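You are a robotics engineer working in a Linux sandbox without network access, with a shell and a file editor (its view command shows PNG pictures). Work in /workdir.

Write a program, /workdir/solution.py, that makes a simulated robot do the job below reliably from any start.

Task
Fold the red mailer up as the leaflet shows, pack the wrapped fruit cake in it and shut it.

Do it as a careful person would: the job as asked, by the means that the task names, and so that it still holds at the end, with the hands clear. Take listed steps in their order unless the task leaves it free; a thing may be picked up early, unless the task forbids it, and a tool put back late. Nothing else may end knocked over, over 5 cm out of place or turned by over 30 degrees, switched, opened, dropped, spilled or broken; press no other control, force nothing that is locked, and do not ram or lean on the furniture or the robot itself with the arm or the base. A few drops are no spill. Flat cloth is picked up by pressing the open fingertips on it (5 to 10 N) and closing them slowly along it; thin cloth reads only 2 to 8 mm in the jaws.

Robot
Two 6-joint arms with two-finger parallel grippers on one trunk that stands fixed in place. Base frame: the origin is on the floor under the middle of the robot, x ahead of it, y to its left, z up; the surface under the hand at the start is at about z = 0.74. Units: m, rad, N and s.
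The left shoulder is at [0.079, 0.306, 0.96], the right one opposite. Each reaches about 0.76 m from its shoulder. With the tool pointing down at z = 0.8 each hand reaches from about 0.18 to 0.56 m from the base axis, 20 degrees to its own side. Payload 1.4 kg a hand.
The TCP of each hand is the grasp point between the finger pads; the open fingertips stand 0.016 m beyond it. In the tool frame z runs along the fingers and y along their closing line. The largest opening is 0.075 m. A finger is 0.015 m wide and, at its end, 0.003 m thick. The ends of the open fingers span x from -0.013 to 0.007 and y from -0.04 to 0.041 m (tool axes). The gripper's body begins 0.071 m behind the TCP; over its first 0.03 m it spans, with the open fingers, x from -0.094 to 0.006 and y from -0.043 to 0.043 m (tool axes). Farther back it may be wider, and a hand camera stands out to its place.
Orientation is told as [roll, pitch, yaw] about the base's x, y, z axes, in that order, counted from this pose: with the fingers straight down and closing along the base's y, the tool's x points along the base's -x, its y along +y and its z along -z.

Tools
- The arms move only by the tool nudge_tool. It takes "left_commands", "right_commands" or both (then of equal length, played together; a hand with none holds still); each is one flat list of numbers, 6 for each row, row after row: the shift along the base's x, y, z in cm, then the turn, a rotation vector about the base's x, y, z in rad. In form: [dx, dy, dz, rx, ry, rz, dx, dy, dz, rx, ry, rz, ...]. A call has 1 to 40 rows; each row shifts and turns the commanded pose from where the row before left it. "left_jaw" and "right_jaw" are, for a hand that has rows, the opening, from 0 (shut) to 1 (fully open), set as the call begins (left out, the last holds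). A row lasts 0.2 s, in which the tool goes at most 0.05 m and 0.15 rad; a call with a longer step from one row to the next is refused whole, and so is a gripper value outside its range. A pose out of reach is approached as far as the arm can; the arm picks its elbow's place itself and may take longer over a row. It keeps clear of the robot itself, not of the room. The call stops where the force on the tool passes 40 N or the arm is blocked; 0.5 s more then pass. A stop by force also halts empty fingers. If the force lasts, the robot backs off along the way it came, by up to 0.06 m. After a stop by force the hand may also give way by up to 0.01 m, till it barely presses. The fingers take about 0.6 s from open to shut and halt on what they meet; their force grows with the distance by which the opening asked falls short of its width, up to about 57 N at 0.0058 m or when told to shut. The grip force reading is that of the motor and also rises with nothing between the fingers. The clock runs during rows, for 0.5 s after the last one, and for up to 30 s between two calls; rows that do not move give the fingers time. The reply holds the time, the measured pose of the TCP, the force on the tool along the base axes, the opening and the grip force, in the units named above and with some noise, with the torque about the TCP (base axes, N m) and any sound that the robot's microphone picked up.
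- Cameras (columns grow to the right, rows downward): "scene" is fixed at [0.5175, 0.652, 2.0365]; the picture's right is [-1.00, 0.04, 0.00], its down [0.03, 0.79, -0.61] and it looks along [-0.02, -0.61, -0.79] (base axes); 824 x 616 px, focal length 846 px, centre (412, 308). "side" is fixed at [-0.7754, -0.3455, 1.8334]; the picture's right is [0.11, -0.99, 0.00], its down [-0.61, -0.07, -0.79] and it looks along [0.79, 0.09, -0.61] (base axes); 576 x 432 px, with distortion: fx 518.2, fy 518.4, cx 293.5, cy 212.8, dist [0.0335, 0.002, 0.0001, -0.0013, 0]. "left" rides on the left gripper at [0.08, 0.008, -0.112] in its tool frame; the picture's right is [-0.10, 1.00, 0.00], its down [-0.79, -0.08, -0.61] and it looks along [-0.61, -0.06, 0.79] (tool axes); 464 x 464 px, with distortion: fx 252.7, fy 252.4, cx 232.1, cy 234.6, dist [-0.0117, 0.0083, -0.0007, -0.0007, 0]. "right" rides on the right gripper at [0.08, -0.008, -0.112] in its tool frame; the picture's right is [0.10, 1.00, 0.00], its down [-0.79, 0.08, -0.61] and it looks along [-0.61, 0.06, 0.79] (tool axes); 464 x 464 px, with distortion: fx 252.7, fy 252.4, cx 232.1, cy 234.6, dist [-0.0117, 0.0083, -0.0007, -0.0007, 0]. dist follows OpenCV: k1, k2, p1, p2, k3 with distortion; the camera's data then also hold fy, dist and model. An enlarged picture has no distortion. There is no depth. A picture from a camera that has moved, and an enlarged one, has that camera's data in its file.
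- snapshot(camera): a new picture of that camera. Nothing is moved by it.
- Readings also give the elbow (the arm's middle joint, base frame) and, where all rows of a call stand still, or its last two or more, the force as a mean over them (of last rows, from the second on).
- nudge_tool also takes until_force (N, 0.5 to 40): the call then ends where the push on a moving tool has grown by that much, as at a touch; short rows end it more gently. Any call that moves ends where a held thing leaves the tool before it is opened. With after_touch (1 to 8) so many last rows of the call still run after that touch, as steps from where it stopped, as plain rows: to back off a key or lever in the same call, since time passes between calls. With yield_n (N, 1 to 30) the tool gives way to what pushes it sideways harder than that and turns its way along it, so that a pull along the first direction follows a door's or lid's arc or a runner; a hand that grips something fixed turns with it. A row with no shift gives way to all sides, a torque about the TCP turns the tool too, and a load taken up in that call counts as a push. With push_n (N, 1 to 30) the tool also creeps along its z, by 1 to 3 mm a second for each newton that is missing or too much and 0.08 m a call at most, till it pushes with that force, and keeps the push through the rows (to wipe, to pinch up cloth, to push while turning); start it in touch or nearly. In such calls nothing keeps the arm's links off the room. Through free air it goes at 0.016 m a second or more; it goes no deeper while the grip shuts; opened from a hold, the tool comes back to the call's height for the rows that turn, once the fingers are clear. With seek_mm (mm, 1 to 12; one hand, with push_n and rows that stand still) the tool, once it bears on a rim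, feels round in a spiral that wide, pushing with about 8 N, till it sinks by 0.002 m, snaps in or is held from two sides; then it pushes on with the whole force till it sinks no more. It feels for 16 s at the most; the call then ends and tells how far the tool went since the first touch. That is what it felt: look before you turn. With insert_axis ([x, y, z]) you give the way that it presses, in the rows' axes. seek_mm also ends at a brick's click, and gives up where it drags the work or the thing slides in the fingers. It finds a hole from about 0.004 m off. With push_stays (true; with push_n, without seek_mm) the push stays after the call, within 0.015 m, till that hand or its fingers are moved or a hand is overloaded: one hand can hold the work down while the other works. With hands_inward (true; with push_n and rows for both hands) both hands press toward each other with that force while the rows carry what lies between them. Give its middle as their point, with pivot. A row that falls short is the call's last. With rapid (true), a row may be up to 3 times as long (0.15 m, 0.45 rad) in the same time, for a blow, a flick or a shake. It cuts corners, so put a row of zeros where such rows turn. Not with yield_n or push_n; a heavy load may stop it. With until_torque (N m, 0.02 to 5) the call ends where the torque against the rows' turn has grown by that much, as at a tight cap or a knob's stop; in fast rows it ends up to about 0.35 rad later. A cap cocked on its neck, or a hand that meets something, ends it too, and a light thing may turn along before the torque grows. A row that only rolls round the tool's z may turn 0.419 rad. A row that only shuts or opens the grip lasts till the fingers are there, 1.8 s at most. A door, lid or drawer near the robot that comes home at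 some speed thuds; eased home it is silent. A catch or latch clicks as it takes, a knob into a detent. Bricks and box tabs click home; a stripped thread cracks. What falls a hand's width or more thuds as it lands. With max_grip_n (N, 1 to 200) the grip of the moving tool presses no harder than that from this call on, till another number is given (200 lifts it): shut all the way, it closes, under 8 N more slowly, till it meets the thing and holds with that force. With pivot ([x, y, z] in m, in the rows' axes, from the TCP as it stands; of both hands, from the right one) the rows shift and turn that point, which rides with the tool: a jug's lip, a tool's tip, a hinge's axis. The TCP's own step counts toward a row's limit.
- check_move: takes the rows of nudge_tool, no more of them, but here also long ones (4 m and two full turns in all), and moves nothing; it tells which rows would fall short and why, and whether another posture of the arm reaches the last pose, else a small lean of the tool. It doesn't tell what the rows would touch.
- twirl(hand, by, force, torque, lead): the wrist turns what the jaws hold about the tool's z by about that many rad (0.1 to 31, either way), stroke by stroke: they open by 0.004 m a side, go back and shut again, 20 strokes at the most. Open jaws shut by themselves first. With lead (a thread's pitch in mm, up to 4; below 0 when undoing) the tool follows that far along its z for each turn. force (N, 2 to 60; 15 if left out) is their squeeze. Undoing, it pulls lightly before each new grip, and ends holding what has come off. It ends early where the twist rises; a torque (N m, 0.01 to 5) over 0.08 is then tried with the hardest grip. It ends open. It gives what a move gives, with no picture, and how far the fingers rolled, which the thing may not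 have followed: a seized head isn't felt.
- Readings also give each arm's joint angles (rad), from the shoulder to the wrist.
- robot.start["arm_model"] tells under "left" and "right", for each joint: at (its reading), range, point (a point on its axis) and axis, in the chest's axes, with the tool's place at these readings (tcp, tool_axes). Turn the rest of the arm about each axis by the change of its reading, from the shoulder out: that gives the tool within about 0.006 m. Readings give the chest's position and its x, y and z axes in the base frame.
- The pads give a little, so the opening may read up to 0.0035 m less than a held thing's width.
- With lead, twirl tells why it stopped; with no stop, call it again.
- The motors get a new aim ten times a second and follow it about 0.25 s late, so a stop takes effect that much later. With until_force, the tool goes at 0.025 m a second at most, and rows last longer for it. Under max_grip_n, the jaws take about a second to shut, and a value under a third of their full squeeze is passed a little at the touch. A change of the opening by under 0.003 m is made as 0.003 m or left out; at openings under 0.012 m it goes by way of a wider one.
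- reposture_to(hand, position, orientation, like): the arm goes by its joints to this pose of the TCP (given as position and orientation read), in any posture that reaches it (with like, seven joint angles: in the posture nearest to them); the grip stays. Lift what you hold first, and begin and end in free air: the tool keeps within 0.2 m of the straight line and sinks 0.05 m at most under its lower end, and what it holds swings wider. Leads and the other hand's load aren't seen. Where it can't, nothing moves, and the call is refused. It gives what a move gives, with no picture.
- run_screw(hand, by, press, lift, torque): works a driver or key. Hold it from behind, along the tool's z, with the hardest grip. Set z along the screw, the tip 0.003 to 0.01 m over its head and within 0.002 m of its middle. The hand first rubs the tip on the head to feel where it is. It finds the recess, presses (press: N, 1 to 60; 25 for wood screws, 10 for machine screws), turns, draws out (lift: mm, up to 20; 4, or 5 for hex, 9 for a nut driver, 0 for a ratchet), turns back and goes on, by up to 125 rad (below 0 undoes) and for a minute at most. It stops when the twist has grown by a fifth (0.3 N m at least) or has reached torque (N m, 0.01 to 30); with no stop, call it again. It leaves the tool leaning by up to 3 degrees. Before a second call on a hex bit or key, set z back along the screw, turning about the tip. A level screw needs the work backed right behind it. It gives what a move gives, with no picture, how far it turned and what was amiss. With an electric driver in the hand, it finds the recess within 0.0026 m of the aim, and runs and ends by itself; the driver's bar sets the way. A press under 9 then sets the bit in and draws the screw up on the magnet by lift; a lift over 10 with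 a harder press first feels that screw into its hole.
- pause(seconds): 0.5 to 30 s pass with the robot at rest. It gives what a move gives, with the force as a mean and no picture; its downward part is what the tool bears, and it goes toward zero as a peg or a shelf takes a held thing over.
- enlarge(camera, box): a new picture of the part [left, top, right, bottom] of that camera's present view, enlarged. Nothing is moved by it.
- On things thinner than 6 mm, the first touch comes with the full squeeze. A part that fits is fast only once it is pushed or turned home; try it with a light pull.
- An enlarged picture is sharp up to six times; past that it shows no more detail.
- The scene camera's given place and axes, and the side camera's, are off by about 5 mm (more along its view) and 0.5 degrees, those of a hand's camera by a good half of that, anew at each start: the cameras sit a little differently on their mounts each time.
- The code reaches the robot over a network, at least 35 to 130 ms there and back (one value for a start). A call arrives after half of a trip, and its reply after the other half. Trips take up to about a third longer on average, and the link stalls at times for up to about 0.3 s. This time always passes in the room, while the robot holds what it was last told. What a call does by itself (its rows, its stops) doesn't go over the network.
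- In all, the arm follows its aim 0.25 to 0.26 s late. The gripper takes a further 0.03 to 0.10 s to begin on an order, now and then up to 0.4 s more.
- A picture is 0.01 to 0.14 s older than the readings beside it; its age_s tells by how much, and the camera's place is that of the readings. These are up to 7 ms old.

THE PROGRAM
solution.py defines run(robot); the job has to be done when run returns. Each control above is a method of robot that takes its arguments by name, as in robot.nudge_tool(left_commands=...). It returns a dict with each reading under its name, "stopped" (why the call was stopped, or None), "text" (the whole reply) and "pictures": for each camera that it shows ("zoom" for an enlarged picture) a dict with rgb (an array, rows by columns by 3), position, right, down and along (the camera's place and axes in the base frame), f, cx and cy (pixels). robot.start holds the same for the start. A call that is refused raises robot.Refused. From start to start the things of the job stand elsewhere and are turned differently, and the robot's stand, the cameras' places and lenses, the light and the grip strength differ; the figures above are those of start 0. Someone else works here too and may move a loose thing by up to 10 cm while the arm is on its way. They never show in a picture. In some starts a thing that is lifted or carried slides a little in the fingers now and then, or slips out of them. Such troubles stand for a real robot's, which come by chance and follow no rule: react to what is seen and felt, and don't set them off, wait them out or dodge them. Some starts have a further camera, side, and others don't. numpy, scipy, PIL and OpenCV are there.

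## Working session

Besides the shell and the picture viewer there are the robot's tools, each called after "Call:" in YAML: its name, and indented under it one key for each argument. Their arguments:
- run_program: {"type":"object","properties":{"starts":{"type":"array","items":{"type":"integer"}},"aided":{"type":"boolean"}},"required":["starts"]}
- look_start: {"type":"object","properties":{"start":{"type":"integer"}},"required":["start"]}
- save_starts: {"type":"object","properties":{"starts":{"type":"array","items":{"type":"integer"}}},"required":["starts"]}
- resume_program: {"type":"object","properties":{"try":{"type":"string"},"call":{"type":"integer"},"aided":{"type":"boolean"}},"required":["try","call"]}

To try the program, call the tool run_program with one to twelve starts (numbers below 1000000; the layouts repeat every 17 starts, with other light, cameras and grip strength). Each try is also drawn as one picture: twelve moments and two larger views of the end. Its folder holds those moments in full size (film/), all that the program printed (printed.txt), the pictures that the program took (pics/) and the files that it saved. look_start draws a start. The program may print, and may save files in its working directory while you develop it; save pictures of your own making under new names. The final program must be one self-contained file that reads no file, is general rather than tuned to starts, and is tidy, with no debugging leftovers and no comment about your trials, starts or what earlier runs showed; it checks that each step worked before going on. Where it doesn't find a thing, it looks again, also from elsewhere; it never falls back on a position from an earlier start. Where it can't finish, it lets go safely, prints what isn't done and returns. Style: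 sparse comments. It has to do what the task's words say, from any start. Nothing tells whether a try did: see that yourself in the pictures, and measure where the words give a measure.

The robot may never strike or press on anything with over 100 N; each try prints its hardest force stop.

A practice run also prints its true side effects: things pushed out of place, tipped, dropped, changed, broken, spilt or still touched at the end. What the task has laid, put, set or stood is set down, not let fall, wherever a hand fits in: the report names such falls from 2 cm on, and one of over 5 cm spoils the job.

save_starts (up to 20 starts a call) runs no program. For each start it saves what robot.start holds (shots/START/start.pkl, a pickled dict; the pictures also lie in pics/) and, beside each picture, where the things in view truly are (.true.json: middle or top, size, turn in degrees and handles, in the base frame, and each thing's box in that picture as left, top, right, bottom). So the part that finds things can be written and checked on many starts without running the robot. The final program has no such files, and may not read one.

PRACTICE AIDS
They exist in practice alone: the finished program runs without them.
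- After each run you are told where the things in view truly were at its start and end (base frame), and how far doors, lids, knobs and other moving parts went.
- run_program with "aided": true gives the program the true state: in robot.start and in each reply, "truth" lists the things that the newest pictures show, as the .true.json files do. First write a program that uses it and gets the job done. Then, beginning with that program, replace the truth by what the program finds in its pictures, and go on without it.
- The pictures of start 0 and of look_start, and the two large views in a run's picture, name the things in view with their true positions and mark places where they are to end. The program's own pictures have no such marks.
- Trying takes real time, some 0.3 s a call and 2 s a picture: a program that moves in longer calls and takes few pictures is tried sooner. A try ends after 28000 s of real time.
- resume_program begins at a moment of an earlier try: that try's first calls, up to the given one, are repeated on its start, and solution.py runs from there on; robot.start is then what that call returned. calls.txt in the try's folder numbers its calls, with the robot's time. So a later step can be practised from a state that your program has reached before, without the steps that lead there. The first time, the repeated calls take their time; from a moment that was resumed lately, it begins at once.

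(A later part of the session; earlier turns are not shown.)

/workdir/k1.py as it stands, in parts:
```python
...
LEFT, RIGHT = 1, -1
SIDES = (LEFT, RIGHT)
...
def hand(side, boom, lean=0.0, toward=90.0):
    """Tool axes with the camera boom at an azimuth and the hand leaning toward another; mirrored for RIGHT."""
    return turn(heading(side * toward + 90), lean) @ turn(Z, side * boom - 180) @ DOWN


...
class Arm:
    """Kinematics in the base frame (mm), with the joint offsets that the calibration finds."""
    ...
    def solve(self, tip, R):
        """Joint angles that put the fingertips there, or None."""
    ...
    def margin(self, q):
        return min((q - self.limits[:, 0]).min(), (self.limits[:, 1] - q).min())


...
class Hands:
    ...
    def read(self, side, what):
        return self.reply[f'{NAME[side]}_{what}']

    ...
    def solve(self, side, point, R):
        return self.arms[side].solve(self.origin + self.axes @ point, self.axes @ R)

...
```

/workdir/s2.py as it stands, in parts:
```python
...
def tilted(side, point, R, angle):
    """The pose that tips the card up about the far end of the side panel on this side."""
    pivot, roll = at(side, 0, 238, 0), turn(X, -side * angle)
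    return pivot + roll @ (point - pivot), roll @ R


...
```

```bash
cd /workdir && cat b.sh && cat dev.py && cat s1.py && cat x1.py && cat s2.py && cat x2.py && cat fake.py && cat st2.py
```

```text
cat k1.py st2.py dev.py "$@" > solution.py


import pickle, os
DQ={RIGHT:np.radians([-0.6,1.2,-1.5,2.2,1.4,-1.4]),LEFT:np.radians([0,-0.8,1.8,-1.8,-0.3,4.2])}
TN={'front wall':'front','back wall':'back','lid':'lid','tuck flap':'flap'}
for _s in SIDES:
    for _a,_b in (('front ear','front ear'),('back ear','back ear'),('outer wall','outer'),('wall top','rim'),('inner wall','inner'),('lid wing','wing')): TN[NAME[_s]+' '+_a]=(_b,_s)
def sn(k): return k[:2] if isinstance(k,str) else 'RL'[k[1]>0]+(k[0][0]+'e' if 'ear' in k[0] else k[0][0])
def f1(v): return '['+' '.join('%.1f'%x for x in v)+']'
def f0(v): return '['+' '.join('%d'%round(x) for x in v)+']'
def project0(c,P):
    d=np.asarray(P)/1000-c['position']; z=d@c['along']
    return np.stack([d@c['right']/z*c['f']+c['cx'],d@c['down']/z*c['f']+c['cy']],-1)
class Dev(Hands):
    def __init__(s,robot,cen=None,psi=0,dq=DQ):
        s.st=robot.start if 'scene' in robot.start.get('pictures',{}) and 'arm_model' in robot.start else ST2
        Hands.__init__(s,robot,s.st); s.ang={}; s.shown={}; s.cake=None
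        for k in SIDES: s.arms[k].offsets=dq[k]
        s.sync()
        if cen is not None: s.set_frame(np.r_[cen,740],psi)
        s.note()
    def note(s):
        for t in s.reply.get('truth',[]):
            if t['name']=='red mailer': s.box=(np.array(t['centre'])*1000,t['yaw']+90,t['tilt'])
            elif 'cake' in t['name']: s.cake=(np.array(t['centre'])*1000,t['yaw'],t['tilt'])
            elif t['name'][11:] in TN: s.ang[TN[t['name'][11:]]]=t['now']
    def rebase(s,*fake):
        s.note()
        if fake and not hasattr(s,'box'): s.set_frame(np.r_[fake[0],740],fake[1])
        if hasattr(s,'box'): s.set_frame(np.r_[s.box[0][:2],740],s.box[1])
    def move(s,paths,tag=None,**k):
        try: Hands.move(s,paths,**k)
        except Trouble as e:
            s.say('TROUBLE %s %s'%(tag,e),paths); raise
        s.note()
        if tag: s.say(tag,paths)
        elif s.extra(): print(s.extra())
    def extra(s):
        return ''.join(' <'+l[:150]+'>' for l in s.reply['text'].split('\n') if l and not l.startswith(('t:','left_','right_','left joints','right joints','chest','stops so','stopped')))
    def say(s,tag,hs=()):
        s.note(); o=tag
        for h in hs: o+=' %s%s e%s F%s w%.1f/%.0f'%(NAME[h][0],f0(s.tip(h)[0]),f0(s.tip(h)[0]-s.aim[h][0]),f0(s.axes.T@s.reply.get(NAME[h]+'_mean force',s.read(h,'ft_force'))),s.opening(h),s.read(h,'grasp_force'))
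        if hasattr(s,'box'):
            b='box%s %.0f/%s'%(f0(s.axes.T@(s.box[0]-s.origin)),s.box[1]-np.degrees(rotvec(s.axes)[2]),s.box[2])
            if b!=s.shown.get('box'): o+=' '+b; s.shown['box']=b
        for k,v in s.ang.items():
            if abs(v-s.shown.get(k,0))>1.5: o+=' %s=%d'%(sn(k),round(v)); s.shown[k]=v
        print(o+s.extra())
    def look(s,p=(0,0,30),w=260,cam='scene'):
        u,v=project0(s.st['pictures'][cam],s.origin+s.axes@np.array(p))
        return s.robot.enlarge(camera=cam,box=[int(u-w*2/3),int(v-w/2),int(u+w*2/3),int(v+w/2)])


def unit(v):
    return np.asarray(v, float) / np.linalg.norm(v)


def at(side, x, y, z):
    return np.array([x, side * y, z], float)


def park(M, *sides):
    M.move({s: [(np.r_[M.aim[s][0][:2], max(M.aim[s][0][2], 130)], None), (at(s, -70, 230, 230), hand(s, 150))] for s in sides})


def sole(R, opening=0.0):
    """How far the lowest corner of the fingertips lies below their middle."""
    return 6 * abs(R[2, 0]) + (opening / 2 + 3) * abs(R[2, 1])


def press(M, side, x, y, R, force=22, height=CARD):
    """Comes down on the card and keeps leaning on it."""
    point = np.array([x, y, height + sole(R)])
    M.go(side, (point + 12 * Z, R))
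    M.go(side, (point + 2 * Z, R), (point - force / 7 * Z, R, -force * Z), step=5, hold=1, tag='press')


def release(M, side, height=110):
    point, R, _ = M.aim[side]
    M.go(side, (point + 5 * Z, R), (point + 18 * Z, R), (np.r_[point[:2], height], R))


def front_wall(M, top=150):
    R = hand(LEFT, 90, 25)
    y = 78

    def finger(angle, force=4.2):
        angles = {'front': angle}
        normal, along = placement('front', angles)[0][:, 2], placement('front', angles)[0][:, 0]
        if angle < 90:
            point = on('front', (-124, y, 0), angles) - (np.interp(angle, [30, 70], [-1, 4]), 0, np.interp(angle, [30, 70], [20, 14]))
        else:
            point = on('front', (-112, y, -4), angles)
        return point, turn(Y, np.interp(angle, [30, 70], [-20, 0])) @ R, push(force * (normal + along * np.interp(angle, [15, 70], [1.8, 0])))

    start, Rb, _ = finger(0, 0)
    M.move({RIGHT: [((20, -15, 70), hand(RIGHT, 180, 25))], LEFT: [((-130, y + 10, 90), Rb)]}, jaws=0, max_grip_n=200)
    press(M, RIGHT, 20, -15, hand(RIGHT, 180, 25))
    M.go(LEFT, (start + (-14, 6, 40), Rb))
    M.go(LEFT, (start + (-12, 6, 0), Rb), (start, Rb, 7 * X), step=10, hold=1, tag='edge')
    for a0, a1 in ((3, 12), (15, 25), (30, 40), (45, 60), (70, 90), (100, 120), (130, top)):
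        M.go(LEFT, *[finger(a) for a in np.linspace(a0, a1, 4)], tag='arc')
    M.look((-30, 0, 30), 200)
    M.wait(10); M.say('held', SIDES)
    M.go(LEFT, *[finger(a, f) for a, f in ((140, 2), (125, 1.5), (110, 1), (95, 0), (80, 0), (68, 0))], tag='off')
    M.move({s: [(M.aim[s][0] + 5 * Z, None), (np.r_[M.aim[s][0][:2], 100], None)] for s in SIDES}, tag='front done')


def drag(M, goal, yaw):
    c, psi = M.axes.T @ (np.r_[goal, 740] - M.origin), yaw - np.degrees(rotvec(M.axes)[2])
    def where(s, f, z): return turn(Z, psi * f) @ at(s, 0, 95 if s > 0 else 140, z) + c * f
    def spot(s, f, z, P=0, drag=0):
        return where(s, f, z), turn(Z, psi * f) @ hand(s, 150, 10), -P * Z + drag * unit(where(s, f + 0.01, z) - where(s, f, z))
    M.move({s: [spot(s, 0, 60), spot(s, 0, 14)] for s in SIDES}, jaws=0)
    M.move({s: [spot(s, 0, 5), spot(s, 0, 2, 8)] for s in SIDES}, step=5)
    M.move({s: [spot(s, f, 2, 8, 4) for f in np.linspace(0., 1, 10)] for s in SIDES}, hold=2, tag='dragged')
    M.move({s: [spot(s, 1, 2, 8), spot(s, 1, 5), spot(s, 1, 60)] for s in SIDES}, tag='up')


def run(robot):
    M = Dev(robot, (370, -50), 0)
    park(M, LEFT, RIGHT)
    c = np.array([632 - 370, 167 + 50, 14.]); R = hand(LEFT, 200, 30, 200)
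    M.go(LEFT, (c + 80 * Z, R), (c, R), jaws=JAWS, hold=2)
    M.grip(LEFT, 0, 5, hold=8)
    d = np.array([250, 410, 14.]); R2 = hand(LEFT, 180, 30, 180)
    M.go(LEFT, (c + 25 * Z, R, 3.5 * Z), (d + 25 * Z, R2, 3.5 * Z), step=20, hold=1, tag='carry'); print(M.cake)
    M.go(LEFT, (d, R2), step=8, hold=1, tag='down')
    M.grip(LEFT, JAWS); M.go(LEFT, (d + 90 * Z, R2)); print(M.cake)
    for k in range(2):
        M.rebase(); drag(M, (385, 81), 0)
    M.rebase((385, 81), 0); print(M.origin)
    front_wall(M)


def take_front(M, side, y):
    """Grips the standing front wall by its faces."""
    angle = M.ang['front']
    R = turn(Y, angle - 90) @ hand(side, 90)
    grip, above = (on('front', (-61.5 - r, side * y, 1.5), M.ang) for r in (24, 85))
    M.go(side, (above, R), jaws=32)
    M.go(side, (grip, R), hold=1)
    M.grip(side, 0, 35)
    M.say('gripped', [side])
    return grip, R


def tilted(side, point, R, angle):
    """The pose that tips the card up about the far end of the side panel on this side."""
    pivot, roll = at(side, 0, 238, 0), turn(X, -side * angle)
    return pivot + roll @ (point - pivot), roll @ R


def back_wall(M, top=141):
    low, high = hand(LEFT, 180, 62, 98), hand(LEFT, 150, 40, 90)

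    def finger(angle, force=1.3):
        angles = {'back': angle, 'lid': 7 * force}
        x, f = np.interp(angle, [115, 135], [260, 215]), np.interp(angle, [90, 130], [0, 1])
        point = on('lid', (x, 72, np.interp(angle, [20, 90, 130], [-15, -8, -5])), angles)
        return point, rot(f * rotvec(high @ low.T)) @ low, force * placement('lid', angles)[0][:, 2]

    M.go(LEFT, ((100, 150, 110), hand(LEFT, 150, 30)), ((260, 135, 70), low), ((260, 135, 20), low), jaws=0)
    grip, R = take_front(M, RIGHT, 45)
    M.go(RIGHT, tilted(RIGHT, grip, R, 10), hold=2, tag='tilt')
    M.go(LEFT, ((260, 72, 18), low), step=25, tag='under')
    M.look((150, 50, 30), 300)
    M.go(RIGHT, (grip, R), step=10, tag='lowered')
    R = turn(Y, 4) @ hand(RIGHT, 90)
    M.go(RIGHT, ((-64, -45, 14), R), jaws=62)
    M.go(RIGHT, ((-64, -45, 7), R), ((-64, -45, 2), R, push(-22 * Z, 32 * X)), step=5, hold=1, tag='pinned')
    for a0, a1 in ((8, 40), (50, 95)):
        M.go(LEFT, *[finger(a) for a in np.linspace(a0, a1, 6)], tag='arc')
    M.go(LEFT, *[finger(a, f) for a, f in ((85, 1), (70, 0.5), (55, 0), (42, 0))], tag='back')
    release(M, RIGHT)
    R = hand(RIGHT, 170, 8)
    M.go(RIGHT, ((0, -205, 100), R), jaws=0, max_grip_n=200)
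    press(M, RIGHT, 0, -205, R)
    for a0, a1 in ((50, 100), (110, top)):
        M.go(LEFT, *[finger(a, np.interp(a, [45, 100], [0, 1.3])) for a in np.linspace(a0, a1, 6)], tag='arc')
    M.look((-30, 0, 30), 260)
    M.wait(10); M.say('held', SIDES)
    M.go(LEFT, *[finger(a, np.interp(a, [85, 140], [0, 1.3])) for a in (135, 125, 115, 100, 85, 70)], tag='off')
    M.go(LEFT, (M.aim[LEFT][0] + (0, 110, 20), hand(LEFT, 150, 30)))
    release(M, RIGHT)
    M.say('back done')


def run(robot):
    M = Dev(robot, (370, -50), 0)
    M.rebase((385, 81), 0); M.ang.setdefault('front', 81)
    M.go(LEFT, ((-60, 200, 150), hand(LEFT, 150, 20)))
    back_wall(M)
"""dry run of solution.py with ideal arms: python3 fake.py START"""
from lib0 import *
import sys,runpy,os,copy
class Refused(Exception): pass
class Fake:
    Refused=Refused
    def __init__(s,i):
        s.start=pickle.load(open(f'/workdir/shots/{i}/start.pkl','rb')); s.arm={h:Arm(s.start,h) for h in ('left','right')}
        s.r={k:v for k,v in s.start.items() if k not in('pictures','arm_model')}; s.r['truth']=[]; s.r['text']=''; s.r['stopped']=None
        s.cmd={h:pose(s.r,h) for h in s.arm}; s.q={h:joints(s.r,h) for h in s.arm}; s.n=0
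    def nudge_tool(s,**k):
        s.n+=1
        for h in s.arm:
            rows=np.reshape(k.get(h+'_commands',[]),(-1,6)); assert len(rows)<=40
            for w in rows:
                if np.linalg.norm(w[:3])>5 or np.linalg.norm(w[3:])>0.15: raise Refused('long row')
                p,R=s.cmd[h]; s.cmd[h]=(p+w[:3]/100,rot(w[3:])@R); s.q[h],e=s.arm[h].ik(*s.cmd[h],s.q[h])
                if e>0.001: print('FAKE: unreachable',h,s.n,e)
            p,R=s.cmd[h]; s.r[h+'_position']=list(p); s.r[h+'_orientation']=list(Ro.from_matrix(R@DOWN).as_euler('xyz'))
            q=np.zeros(7); q[IDX]=s.q[h]; s.r[h+'_joint angles']=list(q)
            if h+'_jaw' in k: s.r[h+'_opening']=max(k[h+'_jaw']*0.075,0.065 if 'max_grip_n' in k else 0)
        return dict(s.r)
    def pause(s,**k): return dict(s.r)
    def enlarge(s,**k): return {'pictures':{'zoom':s.start['pictures']['scene']}}
    def snapshot(s,camera): return {'pictures':{camera:s.start['pictures'][camera]}}
os.makedirs('/tmp/fk',exist_ok=True); os.chdir('/tmp/fk')
runpy.run_path('/workdir/solution.py')['run'](Fake(int(sys.argv[1]) if sys.argv[1:] else 2))
ST2={'arm_model': {'left': {'at': [0.54838, 0.28938, 0.0, 1.45281, 1.39958, 1.56486, 0.54646], 'range': [[-2.58309, 3.01942], [-1.53589, 2.05949], [0.0, 0.0], [0.03491, 3.05433], [-1.53589, 1.53589], [0.03491, 3.10669], [-2.05949, 2.05949]], 'point': [[0.06, 0.3, -0.0409], [0.0771, 0.2896, 0.0], [0.0771, 0.2896, 0.0], [0.1413, 0.2503, 0.253], [0.3561, 0.1191, 0.2704], [0.3898, 0.0985, 0.1964], [0.356, 0.1189, 0.1611]], 'axis': [[0.0, 0.0, -1.0], [0.5213, 0.8533, 0.0], [0.0, 0.0, 0.0], [0.5213, 0.8533, 0.0], [0.5213, 0.8533, 0.0], [0.8533, -0.5213, -0.0002], [0.0032, 0.005, 1.0]], 'slides': [False, False, False, False, False, False, False], 'tcp': [0.3115, 0.1184, 0.0302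], 'tool_axes': [[-1.0, 0.002, 0.0032], [0.002, 1.0, -0.005], [-0.0032, -0.005, -1.0]]}, 'right': {'at': [0.52726, 0.25185, 0.0, 1.49732, 1.38946, 1.56591, 0.525], 'range': [[-2.58309, 3.01942], [-1.53589, 2.05949], [0.0, 0.0], [0.03491, 3.05433], [-1.53589, 1.53589], [0.03491, 3.10669], [-2.05949, 2.05949]], 'point': [[0.06, -0.3, -0.0409], [0.0773, -0.2899, 0.0], [0.0773, -0.2899, 0.0], [0.1341, -0.2568, 0.2557], [0.3517, -0.1301, 0.2713], [0.386, -0.1102, 0.1974], [0.3519, -0.1299, 0.162]], 'axis': [[0.0, 0.0, 1.0], [-0.5031, 0.8642, 0.0], [0.0, 0.0, 0.0], [-0.5031, 0.8642, 0.0], [-0.5031, 0.8642, 0.0], [-0.8642, -0.5031, -0.003], [0.0001, 0.0057, -1.0]], 'slides': [False, False, False, False, False, False, False], 'tcp': [0.3079, -0.1292, 0.031], 'tool_axes': [[-1.0, -0.0023, -0.0001], [-0.0023, 1.0, 0.0057], [0.0001, 0.0057, -1.0]]}}, 'chest position': [-0.0, -0.0, 0.9599], 'pictures': {'scene': {'position': [0.9935, -0.0817, 1.6642], 'right': [-0.0026, 1.0, 0.0], 'down': [0.8257, 0.0022, -0.5642], 'along': [-0.5642, -0.0015, -0.8257], 'f': 672.5, 'cx': 412.0, 'cy': 308.0, 'age_s': 0.07}, 'right': {'position': [0.227, -0.1382, 1.1031], 'right': [-0.099, 0.9951, 0.0064], 'down': [0.787, 0.0745, 0.6125], 'along': [0.6089, 0.0657, -0.7904], 'f': 252.7, 'cx': 232.1, 'cy': 234.6, 'fy': 252.4, 'dist': [-0.0117, 0.0083, -0.0007, -0.0007, 0.0], 'model': 'radial', 'age_s': 0.042}, 'left': {'position': [0.2315, 0.1273, 1.1019], 'right': [0.1001, 0.995, -0.0048], 'down': [0.7891, -0.0765, 0.6095], 'along': [0.6061, -0.0648, -0.7927], 'f': 252.7, 'cx': 232.1, 'cy': 234.6, 'fy': 252.4, 'dist': [-0.0117, 0.0083, -0.0007, -0.0007, 0.0], 'model': 'radial', 'age_s': 0.037}, 'side': {'position': [0.3004, 0.7853, 1.2702], 'right': [-0.9826, -0.1857, 0.0], 'down': [-0.0827, 0.4378, -0.8953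], 'along': [0.1662, -0.8797, -0.4455], 'f': 581.5, 'cx': 293.5, 'cy': 212.8, 'fy': 581.7, 'dist': [0.0335, 0.002, 0.0001, -0.0013, 0.0], 'model': 'radial', 'age_s': 0.049}}}
for c in ST2["pictures"].values():
    for k in ("position","right","down","along"): c[k]=np.array(c[k])
```

```bash
cd /workdir && ls runs | tail -5; ls runs/036_start2 runs/036_start2/film runs/036_start2/pics; ls v | head -50; cat lib0.py; cat vis0.py; cat calfit.py
```

```text
032_start2
033_start2
034_start2
035_start2
036_start2
runs/036_start2:
calls.txt
film
film.png
pics
printed.txt
solution.py

runs/036_start2/film:
00_0s.png
01_5s.png
02_12s.png
03_20s.png
04_26s.png
05_32s.png
06_32s.png
07_37s.png
08_43s.png
09_48s.png
10_63s.png
11_67s.png

runs/036_start2/pics:
037_zoom.json
037_zoom.png
all0.png
all1.png
all2.png
leaf.png
m.png
m2.png
rect.png
import numpy as np, pickle, time, cv2
from scipy.spatial.transform import Rotation as Ro
DOWN=np.diag([-1.,1,-1])
def E(*a): return Ro.from_euler('xyz',a,degrees=True).as_matrix()@DOWN
def rot(v): return Ro.from_rotvec(v).as_matrix()
def rvec(R): return Ro.from_matrix(R).as_rotvec()
def pose(r,h): return np.array(r[h+'_position']), Ro.from_euler('xyz',r[h+'_orientation']).as_matrix()@DOWN
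def Rz(d): return rot([0,0,np.radians(d)])
def Ry(d): return rot([0,np.radians(d),0])
def Rx(d): return rot([np.radians(d),0,0])
IDX=[0,1,3,4,5,6]
class Arm:
    def __init__(s,start,h):
        m=start['arm_model'][h]; c=np.array(start['chest position'])
        s.at=np.array(m['at'])[IDX]; s.lim=np.array(m['range'])[IDX]
        s.pt=np.array(m['point'])[IDX]+c; s.ax=np.array(m['axis'])[IDX]; s.ax/=np.linalg.norm(s.ax,axis=1)[:,None]
        s.tcp=np.array(m['tcp'])+c; s.R=Ro.from_matrix(np.array(m['tool_axes']).T).as_matrix()
    def chain(s,q):
        R=np.eye(3); t=np.zeros(3); P=[];A=[]
        for i in range(6):
            p=R@s.pt[i]+t; a=R@s.ax[i]; P.append(p);A.append(a)
            Q=cv2.Rodrigues(a*(q[i]-s.at[i]))[0]; R=Q@R; t=Q@(t-p)+p
        return R@s.tcp+t,R@s.R,np.array(P),np.array(A)
    def fk(s,q): return s.chain(q)[:2]
    def jac(s,q):
        p,R,P,A=s.chain(q); return np.vstack([np.cross(A,p-P).T,A.T])
    def ik(s,p,R,q0=None,it=40):
        q=np.array(s.at if q0 is None else q0,float)
        for _ in range(it):
            p1,R1,P,A=s.chain(q); e=np.r_[p-p1,0.2*cv2.Rodrigues(R@R1.T)[0].ravel()]
            if np.linalg.norm(e)<2e-4: break
            J=np.vstack([np.cross(A,p1-P).T,0.2*A.T])
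            d=np.linalg.solve(J.T@J+1e-4*np.eye(6),J.T@e); d*=min(1,0.5/np.abs(d).max())
            q=np.clip(q+d,s.lim[:,0],s.lim[:,1])
        return q,np.linalg.norm(e)
def joints(r,h): return np.array(r[h+'_joint angles'])[IDX]
def project(c,P):
    d=np.asarray(P)-c['position']; z=d@c['along']; x=d@c['right']/z; y=d@c['down']/z
    if 'dist' in c:
        k1,k2,p1,p2,k3=c['dist']; r2=x*x+y*y; g=1+r2*(k1+r2*(k2+r2*k3))
        x,y=x*g+2*p1*x*y+p2*(r2+2*x*x),y*g+p1*(r2+2*y*y)+2*p2*x*y
    return np.stack([x*c['f']+c['cx'],y*c.get('fy',c['f'])+c['cy']],-1)
class Mover:
    def __init__(s,robot):
        s.robot=robot; s.r=robot.start; s.cmd={h:pose(s.r,h) for h in ('left','right')}
    def go(s,step=0.03,turn=0.12,hold=0,kw=None,**tg):
        n=1; kw=dict(kw or {})
        for h,(p,R) in tg.items():
            n=max(n,int(np.ceil(np.linalg.norm(np.array(p)-s.cmd[h][0])/step)),int(np.ceil(np.linalg.norm(rvec(R@s.cmd[h][1].T))/turn)))
        for h,(p,R) in tg.items():
            row=list((np.array(p)-s.cmd[h][0])/n*100)+list(rvec(R@s.cmd[h][1].T)/n)
            kw[h+'_commands']=[float(x) for x in row]*n+[0]*6*hold
            s.cmd[h]=(np.array(p,float),R)
        s.r=s.robot.nudge_tool(**kw)
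        if s.r['stopped']: print('STOP',s.r['stopped'])
        return s.r
    def zoom(s,p,w=150,cam='scene'):
        u,v=project(s.robot.start['pictures'][cam],p)
        return s.robot.enlarge(camera=cam,box=[int(u-w*2/3),int(v-w/2),int(u+w*2/3),int(v+w/2)])
from lib0 import *
def half_outline():
    return [(-124,0.0),]
H=[(-113.5,0),(-115,5.5),(-119,9.3),(-124,10.6),(-124,105),(-122,105),(-120.3,136),(-106.5,161),(-68,161),(-64.3,157),(-62.7,157),(-62.7,171.3),(-58.7,171.3),(-55.8,237.5),(-44,237.5),(-42,240.5),(-22,240.5),(-20,237.5),
   (20,237.5),(22,240.5),(42,240.5),(44,237.5),(55.8,237.5),(58.7,171.3),(62.7,171.3),(62.7,157),(64.3,157),(68,161),(106.5,161),(120.3,136),(122,105),(124.5,105),(124.5,96.6),(127,96.6),(128,104),(133,115),(143,126),(158,138),(177,149.7),(218,149.7),(236.5,96.6),(243.5,96.6),(243.5,91.6),(277,91.6),(286,90),(293,85),(297.5,78),(299,70),(299,0)]
OUT=np.array(H+[(x,-y) for x,y in H[-2:0:-1]])/1000
SLOTS=[np.array([(a,b),(a,d),(c,d),(c,b)])/1000 for a,c in ((-45,-19.5),(19.5,45)) for b,d in ((98.6,103.3),(-103.3,-98.6))]
def samples(step=0.005):
    P=[];N=[]
    for a,b in zip(OUT,np.roll(OUT,-1,0)):
        L=np.linalg.norm(b-a)
        if L<0.007: continue
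        t=(b-a)/L; n=max(1,int(L/step))
        for k in range(n):
            p=a+t*L*(k+.5)/n
            if abs(abs(p[0])-0.0627)<0.001 and abs(p[1])<0.163: continue
            P.append(p);N.append([-t[1],t[0]])
    return np.array(P),np.array(N)
def redness(rgb):
    f=rgb.astype('f4'); return (f[...,0]-f[...,1])/(f.sum(2)+30)
def moved(c,x,piv=None):
    c=dict(c); Q=rot(x[3:6]); piv=c['position'] if piv is None else piv
    c['position']=Q@(c['position']-piv)+piv+x[:3]
    for k in ('right','down','along'): c[k]=Q@c[k]
    return c
def samp(im,uv):
    return cv2.remap(im,(uv[...,0]).astype('f4'),(uv[...,1]).astype('f4'),cv2.INTER_LINEAR,borderMode=cv2.BORDER_CONSTANT,borderValue=np.nan)
def fit_cam(c,cen,psi,mask=None,x=None,off=0.0):
    P,N=samples(); R=Rz(psi)
    W=np.c_[P,np.full(len(P),0.743)]@R.T+np.r_[cen,0]; W2=W+0.001*np.c_[N,0*N[:,0]]@R.T
    f=c['rgb'].astype('f4'); red=cv2.GaussianBlur(f[...,0]-f[...,1],(0,0),0.7); rn=redness(c['rgb'])
    if mask is not None: red[mask]=np.nan
    x=np.zeros(6) if x is None else x
    for rng in (25,18,12,8,5,4,4,4):
        cc=moved(c,x); uv=project(cc,W)-off; Tg=project(cc,W+0.001*np.c_[-N[:,1],N[:,0],0*N[:,0]]@R.T)-off-uv
        n=np.c_[Tg[:,1],-Tg[:,0]]; n/=np.linalg.norm(n,axis=1)[:,None]; n*=np.sign(((project(cc,W2)-off-uv)*n).sum(1))[:,None]
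        s=np.arange(-rng-2,rng+2.1,0.5); pr=samp(red,uv[:,None]+s[None,:,None]*n[:,None])
        g=pr[:,:-4]-pr[:,4:]; g=np.nan_to_num(g,nan=-1); k=np.clip(g.argmax(1),1,g.shape[1]-2); i=np.arange(len(k))
        a,b,d=g[i,k-1],g[i,k],g[i,k+1]; sub=np.clip(0.5*(a-d)/np.minimum(a-2*b+d,-1e-6),-1,1)
        e=s[k+2]+0.5*sub; ok=(b>20)&(a>0)&(d>0)&((W-cc['position'])@cc['along']>0.03)
        tgt=uv+e[:,None]*n
        for it in range(4):
            F=lambda x:((project(moved(c,x),W)-off-tgt)*n).sum(1)[ok]
            r=F(x); J=np.array([(F(x+1e-5*np.eye(6)[j])-r)/1e-5 for j in range(6)]).T
            w=1/(1+(r/max(0.6,rng/5))**2); Lm=np.diag([1/0.02**2]*3+[1/0.08**2]*3)
            x=x-np.linalg.solve(J.T@(J*w[:,None])+Lm,J.T@(w*r)+Lm@x)
    return x,ok.sum(),np.median(np.abs(r)),np.mean(np.abs(r)<1)
def grip_mask(rgb):
    f=cv2.GaussianBlur(rgb.astype('f4'),(0,0),1); m=((np.abs(f[...,0]-f[...,2])<25)&(f.max(2)<105)&(f[...,0]>=f[...,2]-2)).astype('u1'); m[:170]=0
    return cv2.dilate(m,np.ones((7,7)))>0
def draw(c,cen,psi):
    im=c['rgb'][...,::-1].copy()
    for poly in [OUT]+SLOTS:
        Q=np.vstack([a+(b-a)*np.linspace(0,1,10)[:,None] for a,b in zip(poly,np.roll(poly,-1,0))])
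        W=np.c_[Q,np.full(len(Q),0.743)]@Rz(psi).T+np.r_[cen,0]
        cv2.polylines(im,[np.int32(project(c,W)*16)],True,(0,255,0),1,cv2.LINE_AA,4)
    return im
if __name__=='__main__':
    from mont import mont
    log,cal=pickle.load(open('runs/005_start2/log.pkl','rb'))
    ims=[];res=[]
    for h,cmd,r,sn in cal:
        c=sn['pictures'][h]; x,n,med,fr=fit_cam(c,[0.37,-0.065],-27,grip_mask(c['rgb']))
        p,R=pose(r,h); dp=rot(x[3:])@(p-c['position'])+c['position']+x[:3]-p
        print(h[0],'track',np.round((p-cmd[0])*1000),'dTCP',np.round(dp*1000,1),'drot',np.round(np.degrees(x[3:]),1),'tool',np.round(R.T@np.degrees(x[3:]),1),n,round(med,2),round(fr,2),np.round(joints(r,h),2))
        ims.append(draw(moved(c,x),[0.37,-0.065],-27)); res.append((h,joints(r,h),p,R,dp,x[3:]))
    pickle.dump(res,open('cal2.pkl','wb'))
    mont(ims[:4]+ims[10:14],'v/m.png',4,480)
from lib0 import *
np.set_printoptions(precision=1,suppress=True,linewidth=200)
res=pickle.load(open('cal2.pkl','rb')); s=pickle.load(open('shots/2/start.pkl','rb'))
for h in ('right','left'):
    A=Arm(s,h); rows=[];b=[]; prev=None
    for hh,q,p,R,dp,dr in res:
        if hh!=h: continue
        J=A.jac(q); M=np.zeros((6,6)); M[:3,:3]=R; M[3:,3:]=R
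        W=np.diag([1,1,1,.2,.2,.2])
        print(' dq',np.degrees(np.linalg.solve(J,np.r_[dp,dr])), 'dir',None if prev is None else np.sign(np.round(q-prev,2))); prev=q
        rows.append(W@np.c_[J,M]); b.append(W@np.r_[dp,dr])
    Am=np.vstack(rows); b=np.concatenate(b); L=np.diag([.001/.05]*6+[.001/.003]*3+[.001/.006]*3)
    x=np.linalg.lstsq(np.vstack([Am,L]),np.r_[b,np.zeros(12)],rcond=None)[0]
    print(h,np.degrees(x[:6]),x[6:9]*1000,np.degrees(x[9:])); print((b-Am@x).reshape(-1,6)*[1000,1000,1000,286,286,286])
```

View /workdir/runs/036_start2/film.png

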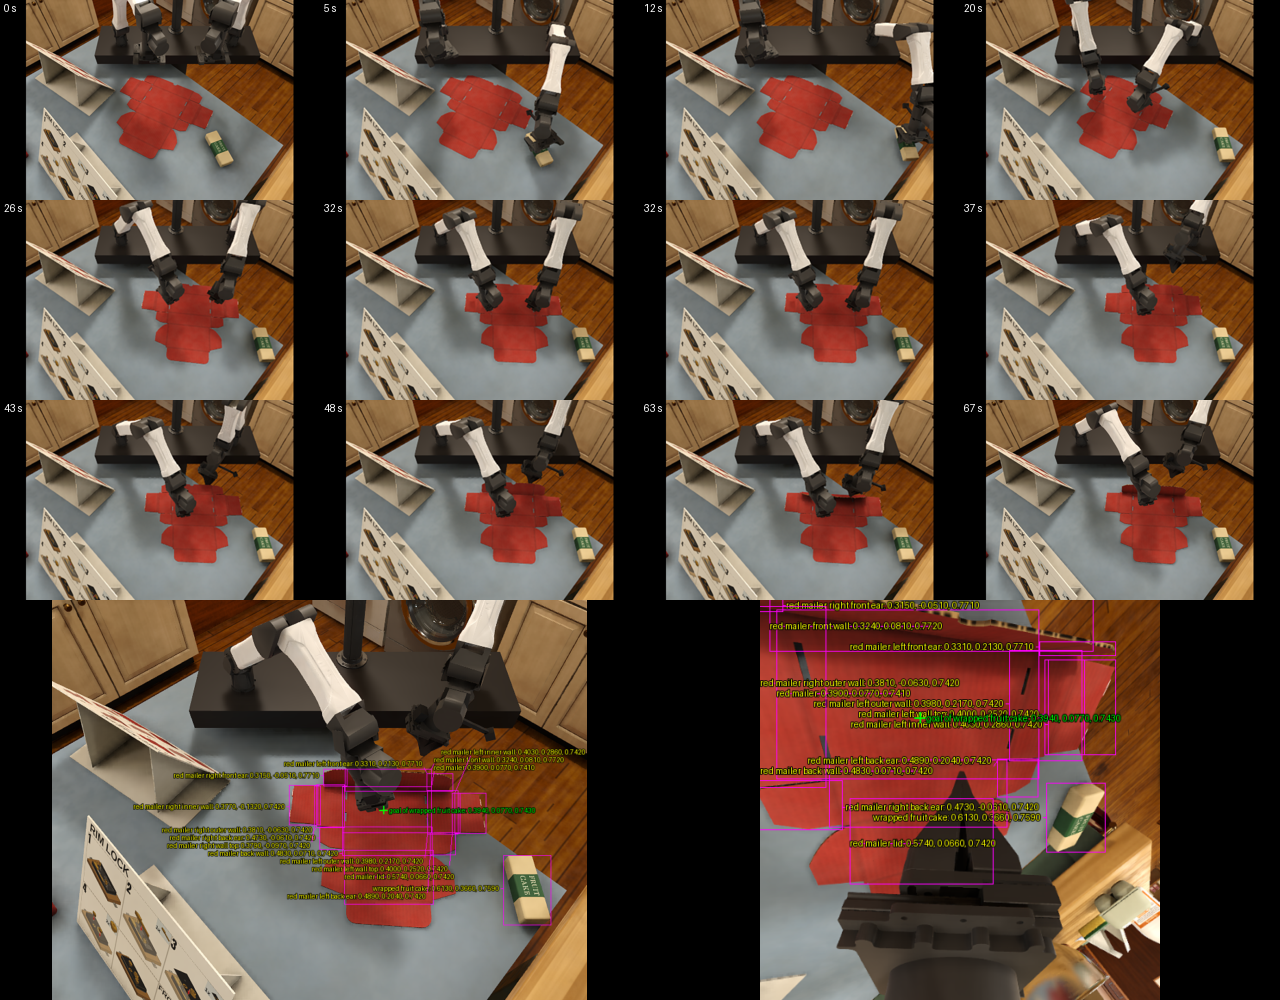

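View /workdir/v/leaf.png

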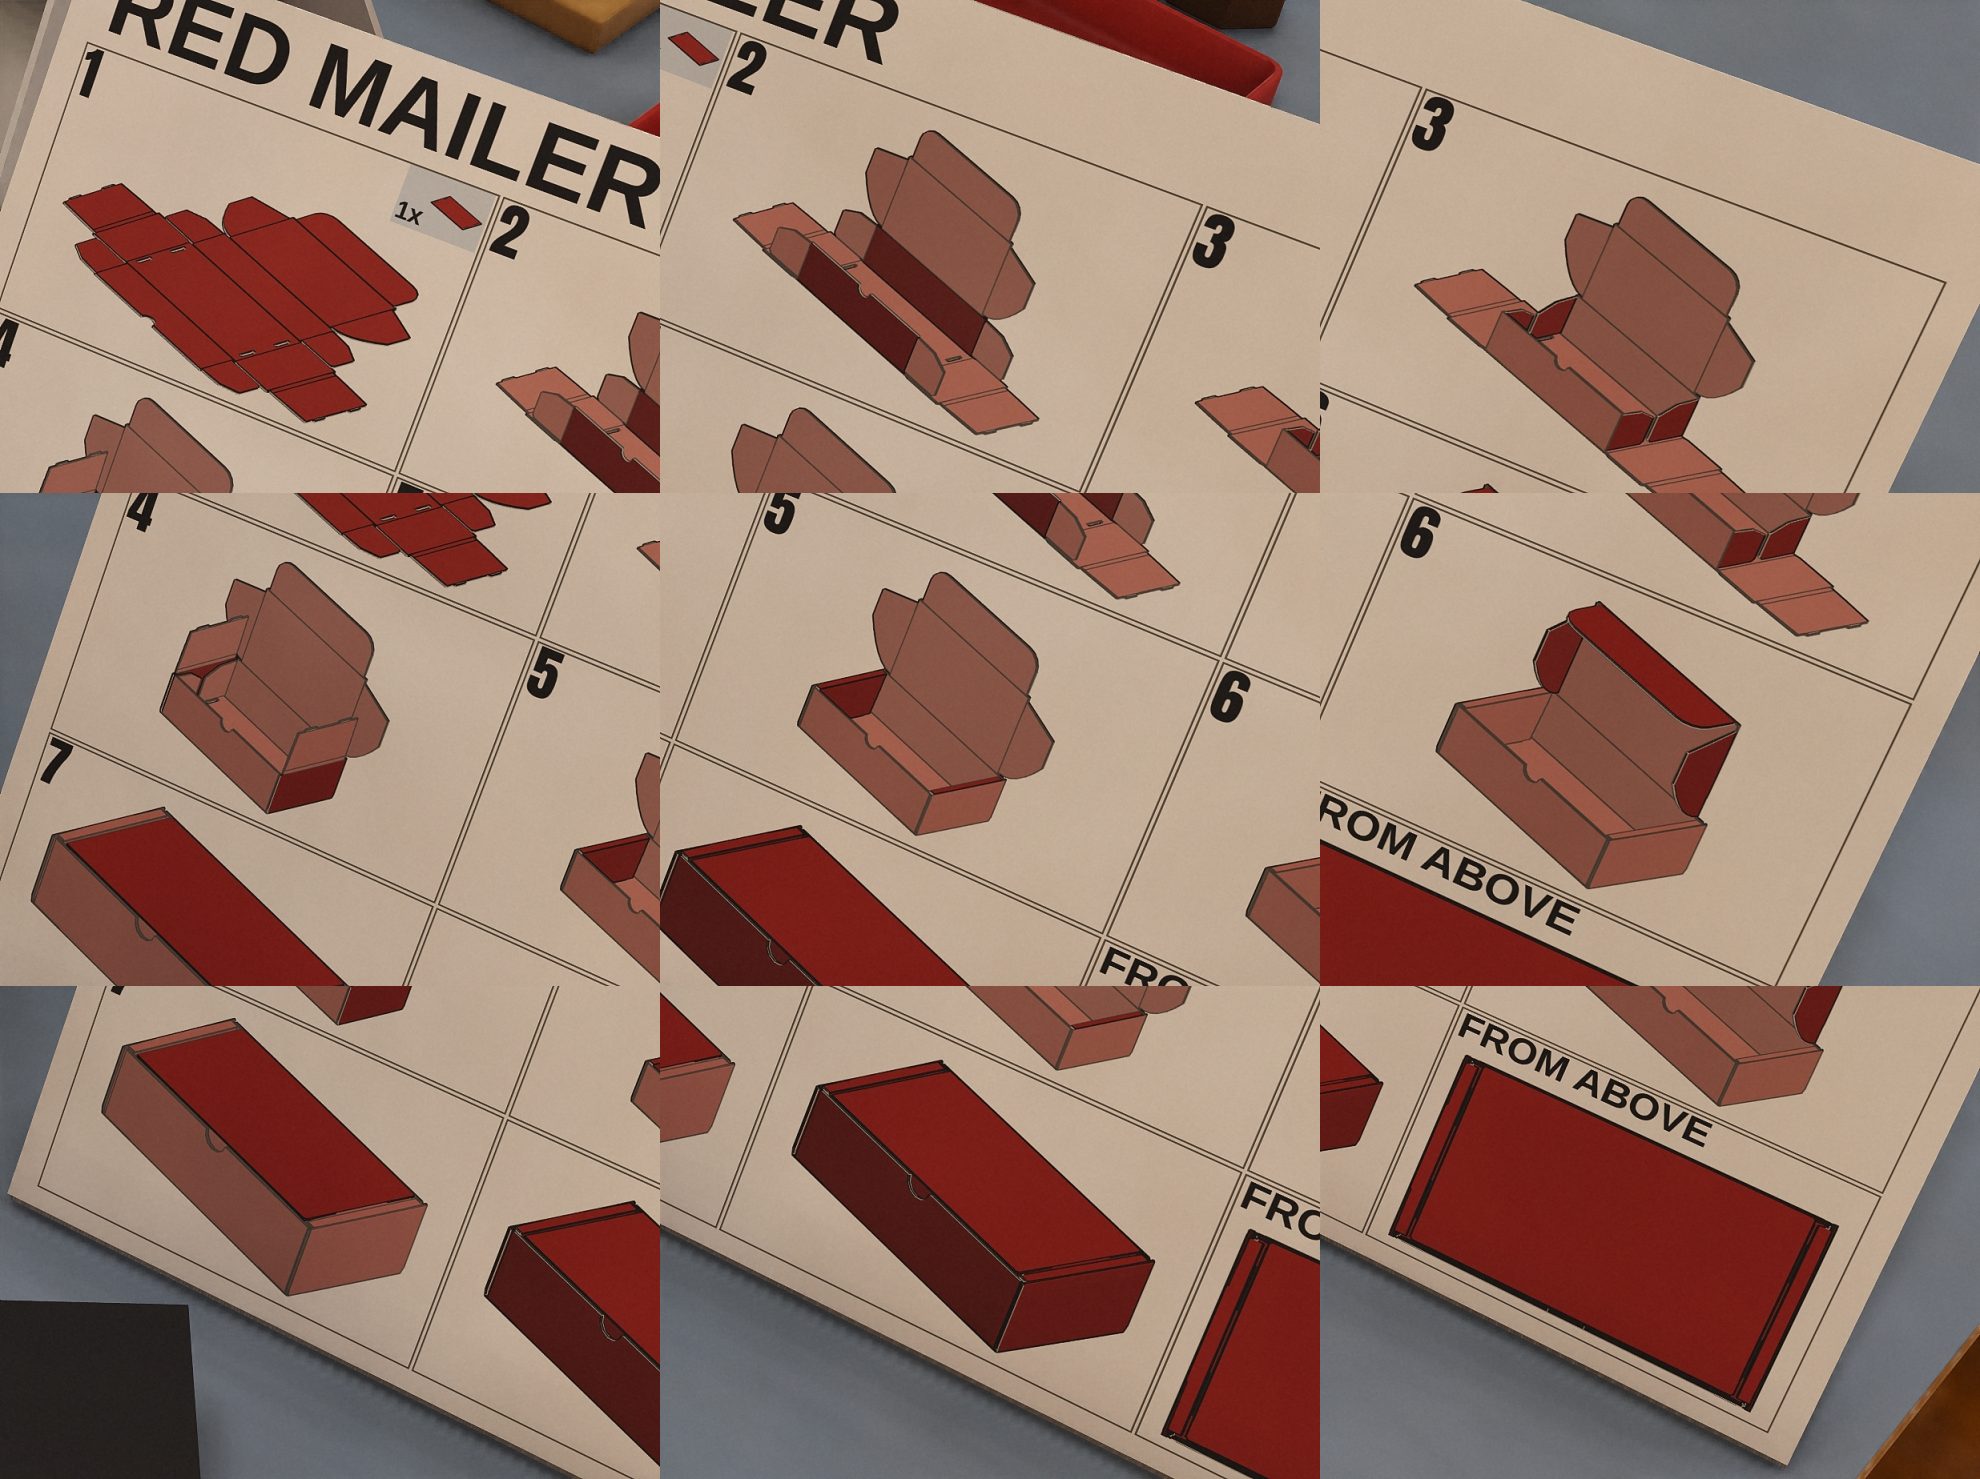

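```bash
cd /workdir && cat > ik.py <<'EOF'
import pickle,numpy as np
exec(open('k1.py').read())
st=pickle.load(open('shots/2/start.pkl','rb'))
AR={s:Arm(st,s) for s in SIDES}
def marg(side,p,R,org=(385,50)):
    a=AR[side]; q=a.solve(np.r_[org,740]+np.array(p,float),R)
    return -9 if q is None else round(np.degrees(a.margin(q)))
def qq(side,p,R,org=(385,50)):
    a=AR[side]; a2=a.limits.copy(); a.limits=a2*0+[-9,9]; q=a.solve(np.r_[org,740]+np.array(p,float),R); a.limits=a2
    return None if q is None else np.round(np.degrees(q))
EOF
python3 - <<'EOF'
exec(open('/workdir/ik.py').read())
print(np.degrees(AR[1].limits).round())
for org in ((385,-50),(385,80)):
  print(org)
  for lean in (50,60,70):
    for tw in (90,105,120,135,150):
        print(lean,tw,[ [marg(LEFT,p,hand(LEFT,b,lean,tw),org) for p in ((260,135,20),(260,72,18),(200,72,150),(60,72,200))] for b in (tw+90,tw+45,tw,tw-90)])
EOF
```

```text
[[-148.  173.]
 [ -88.  118.]
 [   2.  175.]
 [ -88.   88.]
 [   2.  178.]
 [-118.  118.]]
(385, -50)
50 90 [[-9, -9, -9, 41], [-9, -9, -9, 42], [-9, -9, -9, 43], [-9, -9, -9, -9]]
50 105 [[-9, -9, 38, 48], [-9, -9, 35, 50], [26, -9, 49, 52], [-9, -9, -9, -9]]
50 120 [[41, 37, 55, 56], [44, 34, 57, 61], [51, 46, 59, 65], [-9, 0, 2, 10]]
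50 135 [[52, 48, 46, 41], [53, 49, 69, 62], [57, 52, 72, 64], [10, 15, 17, 24]]
50 150 [[40, 35, 33, 28], [58, 54, 77, 59], [59, 54, 79, 63], [23, 27, 30, 38]]
60 90 [[-9, -9, -9, 31], [-9, -9, -9, 33], [-9, -9, 31, 34], [-9, -9, -9, -9]]
60 105 [[-9, -9, 38, 40], [-9, -9, 39, 42], [36, 39, 41, 45], [-9, -9, -9, -9]]
60 120 [[43, 40, 49, 51], [45, 44, 51, 56], [47, 50, 54, 56], [-9, 5, 7, 13]]
60 135 [[49, 44, 43, 39], [54, 51, 66, 51], [58, 54, 69, 51], [13, 17, 19, 25]]
60 150 [[37, 34, 32, 28], [58, 55, 74, 47], [60, 56, 76, 51], [24, 28, 29, 36]]
70 90 [[-9, -9, -9, 22], [-9, -9, -9, 23], [-9, -9, 22, 24], [-9, -9, -9, -9]]
70 105 [[-9, -9, 30, 33], [26, 27, 32, 35], [27, 32, 33, 38], [-9, -9, -9, 4]]
70 120 [[37, 38, 44, 45], [39, 43, 46, 49], [41, 47, 49, 46], [6, 11, 12, 17]]
70 135 [[43, 40, 39, 36], [51, 49, 59, 41], [48, 50, 59, 41], [17, 20, 22, 26]]
70 150 [[35, 32, 31, 28], [42, 44, 53, 37], [42, 45, 56, 40], [25, 28, 29, 34]]
(385, 80)
50 90 [[-9, -9, -9, 22], [-9, -9, -9, 23], [-9, -9, -9, 26], [-9, -9, -9, -9]]
50 105 [[-9, -9, 29, 40], [-9, -9, 30, 41], [-9, 28, 39, 43], [-9, -9, -9, -9]]
50 120 [[36, 41, 47, 47], [42, 45, 48, 49], [46, 49, 50, 51], [-9, -9, -9, -9]]
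50 135 [[52, 53, 57, 50], [54, 55, 59, 55], [56, 59, 61, 53], [-9, 4, 5, 9]]
50 150 [[50, 45, 44, 42], [61, 60, 71, 48], [64, 62, 74, 49], [13, 18, 20, 25]]
60 90 [[-9, -9, -9, 23], [-9, -9, -9, 24], [-9, -9, -9, 27], [-9, -9, -9, -9]]
60 105 [[-9, -9, 31, 30], [-9, -9, 31, 31], [30, 32, 32, 32], [-9, -9, -9, -9]]
60 120 [[35, 39, 39, 38], [36, 40, 40, 40], [37, 42, 42, 43], [-9, -9, -9, -9]]
60 135 [[45, 51, 51, 41], [47, 52, 53, 44], [49, 55, 56, 42], [2, 8, 9, 12]]
60 150 [[47, 42, 42, 31], [61, 60, 66, 37], [60, 59, 65, 38], [15, 20, 21, 26]]
70 90 [[-9, -9, -9, 18], [-9, -9, -9, 18], [-9, -9, -9, 18], [-9, -9, -9, -9]]
70 105 [[-9, -9, 21, 21], [-9, -9, 22, 22], [20, 23, 23, 23], [-9, -9, -9, -9]]
70 120 [[27, 32, 31, 31], [28, 33, 33, 33], [29, 35, 35, 35], [-9, -9, 0, 2]]
70 135 [[40, 46, 46, 32], [41, 48, 48, 35], [44, 49, 51, 32], [9, 13, 14, 16]]
70 150 [[40, 37, 38, 23], [42, 40, 51, 27], [40, 40, 52, 27], [19, 22, 23, 18]]
```

```bash
cd /workdir && python3 - <<'EOF'
s=open('s2.py').read()
s=s.replace("low, high = hand(LEFT, 180, 62, 98), hand(LEFT, 150, 40, 90)","low, high = hand(LEFT, 208, 60, 120), hand(LEFT, 150, 40, 90)")
s=s.replace("np.interp(angle, [115, 135], [260, 215]), np.interp(angle, [90, 130], [0, 1])","np.interp(angle, [40, 80, 115, 135], [278, 260, 260, 215]), np.interp(angle, [50, 110], [0, 1])")
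s=s.replace("((260, 135, 70), low), ((260, 135, 20), low)","((255, 135, 70), low), ((255, 135, 18), low)")
s=s.replace("tilted(RIGHT, grip, R, 10)","tilted(RIGHT, grip, R, 8)")
s=s.replace("((260, 72, 18), low)","((280, 72, 16), low)")
open('s2.py','w').write(s)
EOF
sh b.sh s1.py s2.py x2.py; python3 fake.py 2 2>&1 | cut -c1-150 | tail -22
```

```text
    runpy.run_path('/workdir/solution.py')['run'](Fake(int(sys.argv[1]) if sys.argv[1:] else 2))
    ~~~~~~~~~~~~~~~~~~~~~~~~~~~~~~~~~~~~~~~~~~~~~^^^^^^^^^^^^^^^^^^^^^^^^^^^^^^^^^^^^^^^^^^^^^^^
  File "/workdir/solution.py", line 421, in run
    back_wall(M)
    ~~~~~~~~~^^^
  File "/workdir/solution.py", line 412, in back_wall
    M.go(LEFT, (M.aim[LEFT][0] + (0, 110, 20), hand(LEFT, 150, 30)))
    ~~~~^^^^^^^^^^^^^^^^^^^^^^^^^^^^^^^^^^^^^^^^^^^^^^^^^^^^^^^^^^^^
  File "/workdir/solution.py", line 235, in go
    self.move({side: path}, **options)
    ~~~~~~~~~^^^^^^^^^^^^^^^^^^^^^^^^^
  File "/workdir/solution.py", line 276, in move
    try: Hands.move(s,paths,**k)
         ~~~~~~~~~~^^^^^^^^^^^^^
  File "/workdir/solution.py", line 220, in move
    plans = {s: self.rows(s, path, step) for s, path in paths.items()}
                ~~~~~~~~~^^^^^^^^^^^^^^^
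  File "/workdir/solution.py", line 210, in rows
    new = self.command(side, p0 + f * (p - p0), rot(f * spin) @ R0, w0 + f * (w - w0))
  File "/workdir/solution.py", line 198, in command
    raise Trouble(f'the {NAME[side]} hand cannot reach {np.round(point)}')
<run_path>.Trouble: the left hand cannot reach [142. 145. 202.]
```

```bash
cd /workdir && sed -i 's/M.aim\[LEFT\]\[0\] + (0, 110, 20), hand(LEFT, 150, 30)/M.aim[LEFT][0] + (0, 110, 0), hand(LEFT, 160, 45, 130)/; s/hand(LEFT, 150, 40, 90)/hand(LEFT, 160, 50, 110)/' s2.py; sh b.sh s1.py s2.py x2.py; python3 fake.py 2 2>&1 | cut -c1-150 | tail -4
```

```text
arc l[-65 73 90] e[-2 1 -2] F[0 0 1] w0.0/0
held l[-65 73 90] e[-2 1 -2] F[0 0 1] w0.0/0 r[1 -215 -13] e[1 -10 -13] F[0 0 -1] w65.0/0
off l[142 72 188] e[0 0 0] F[0 0 1] w0.0/0
back done
```

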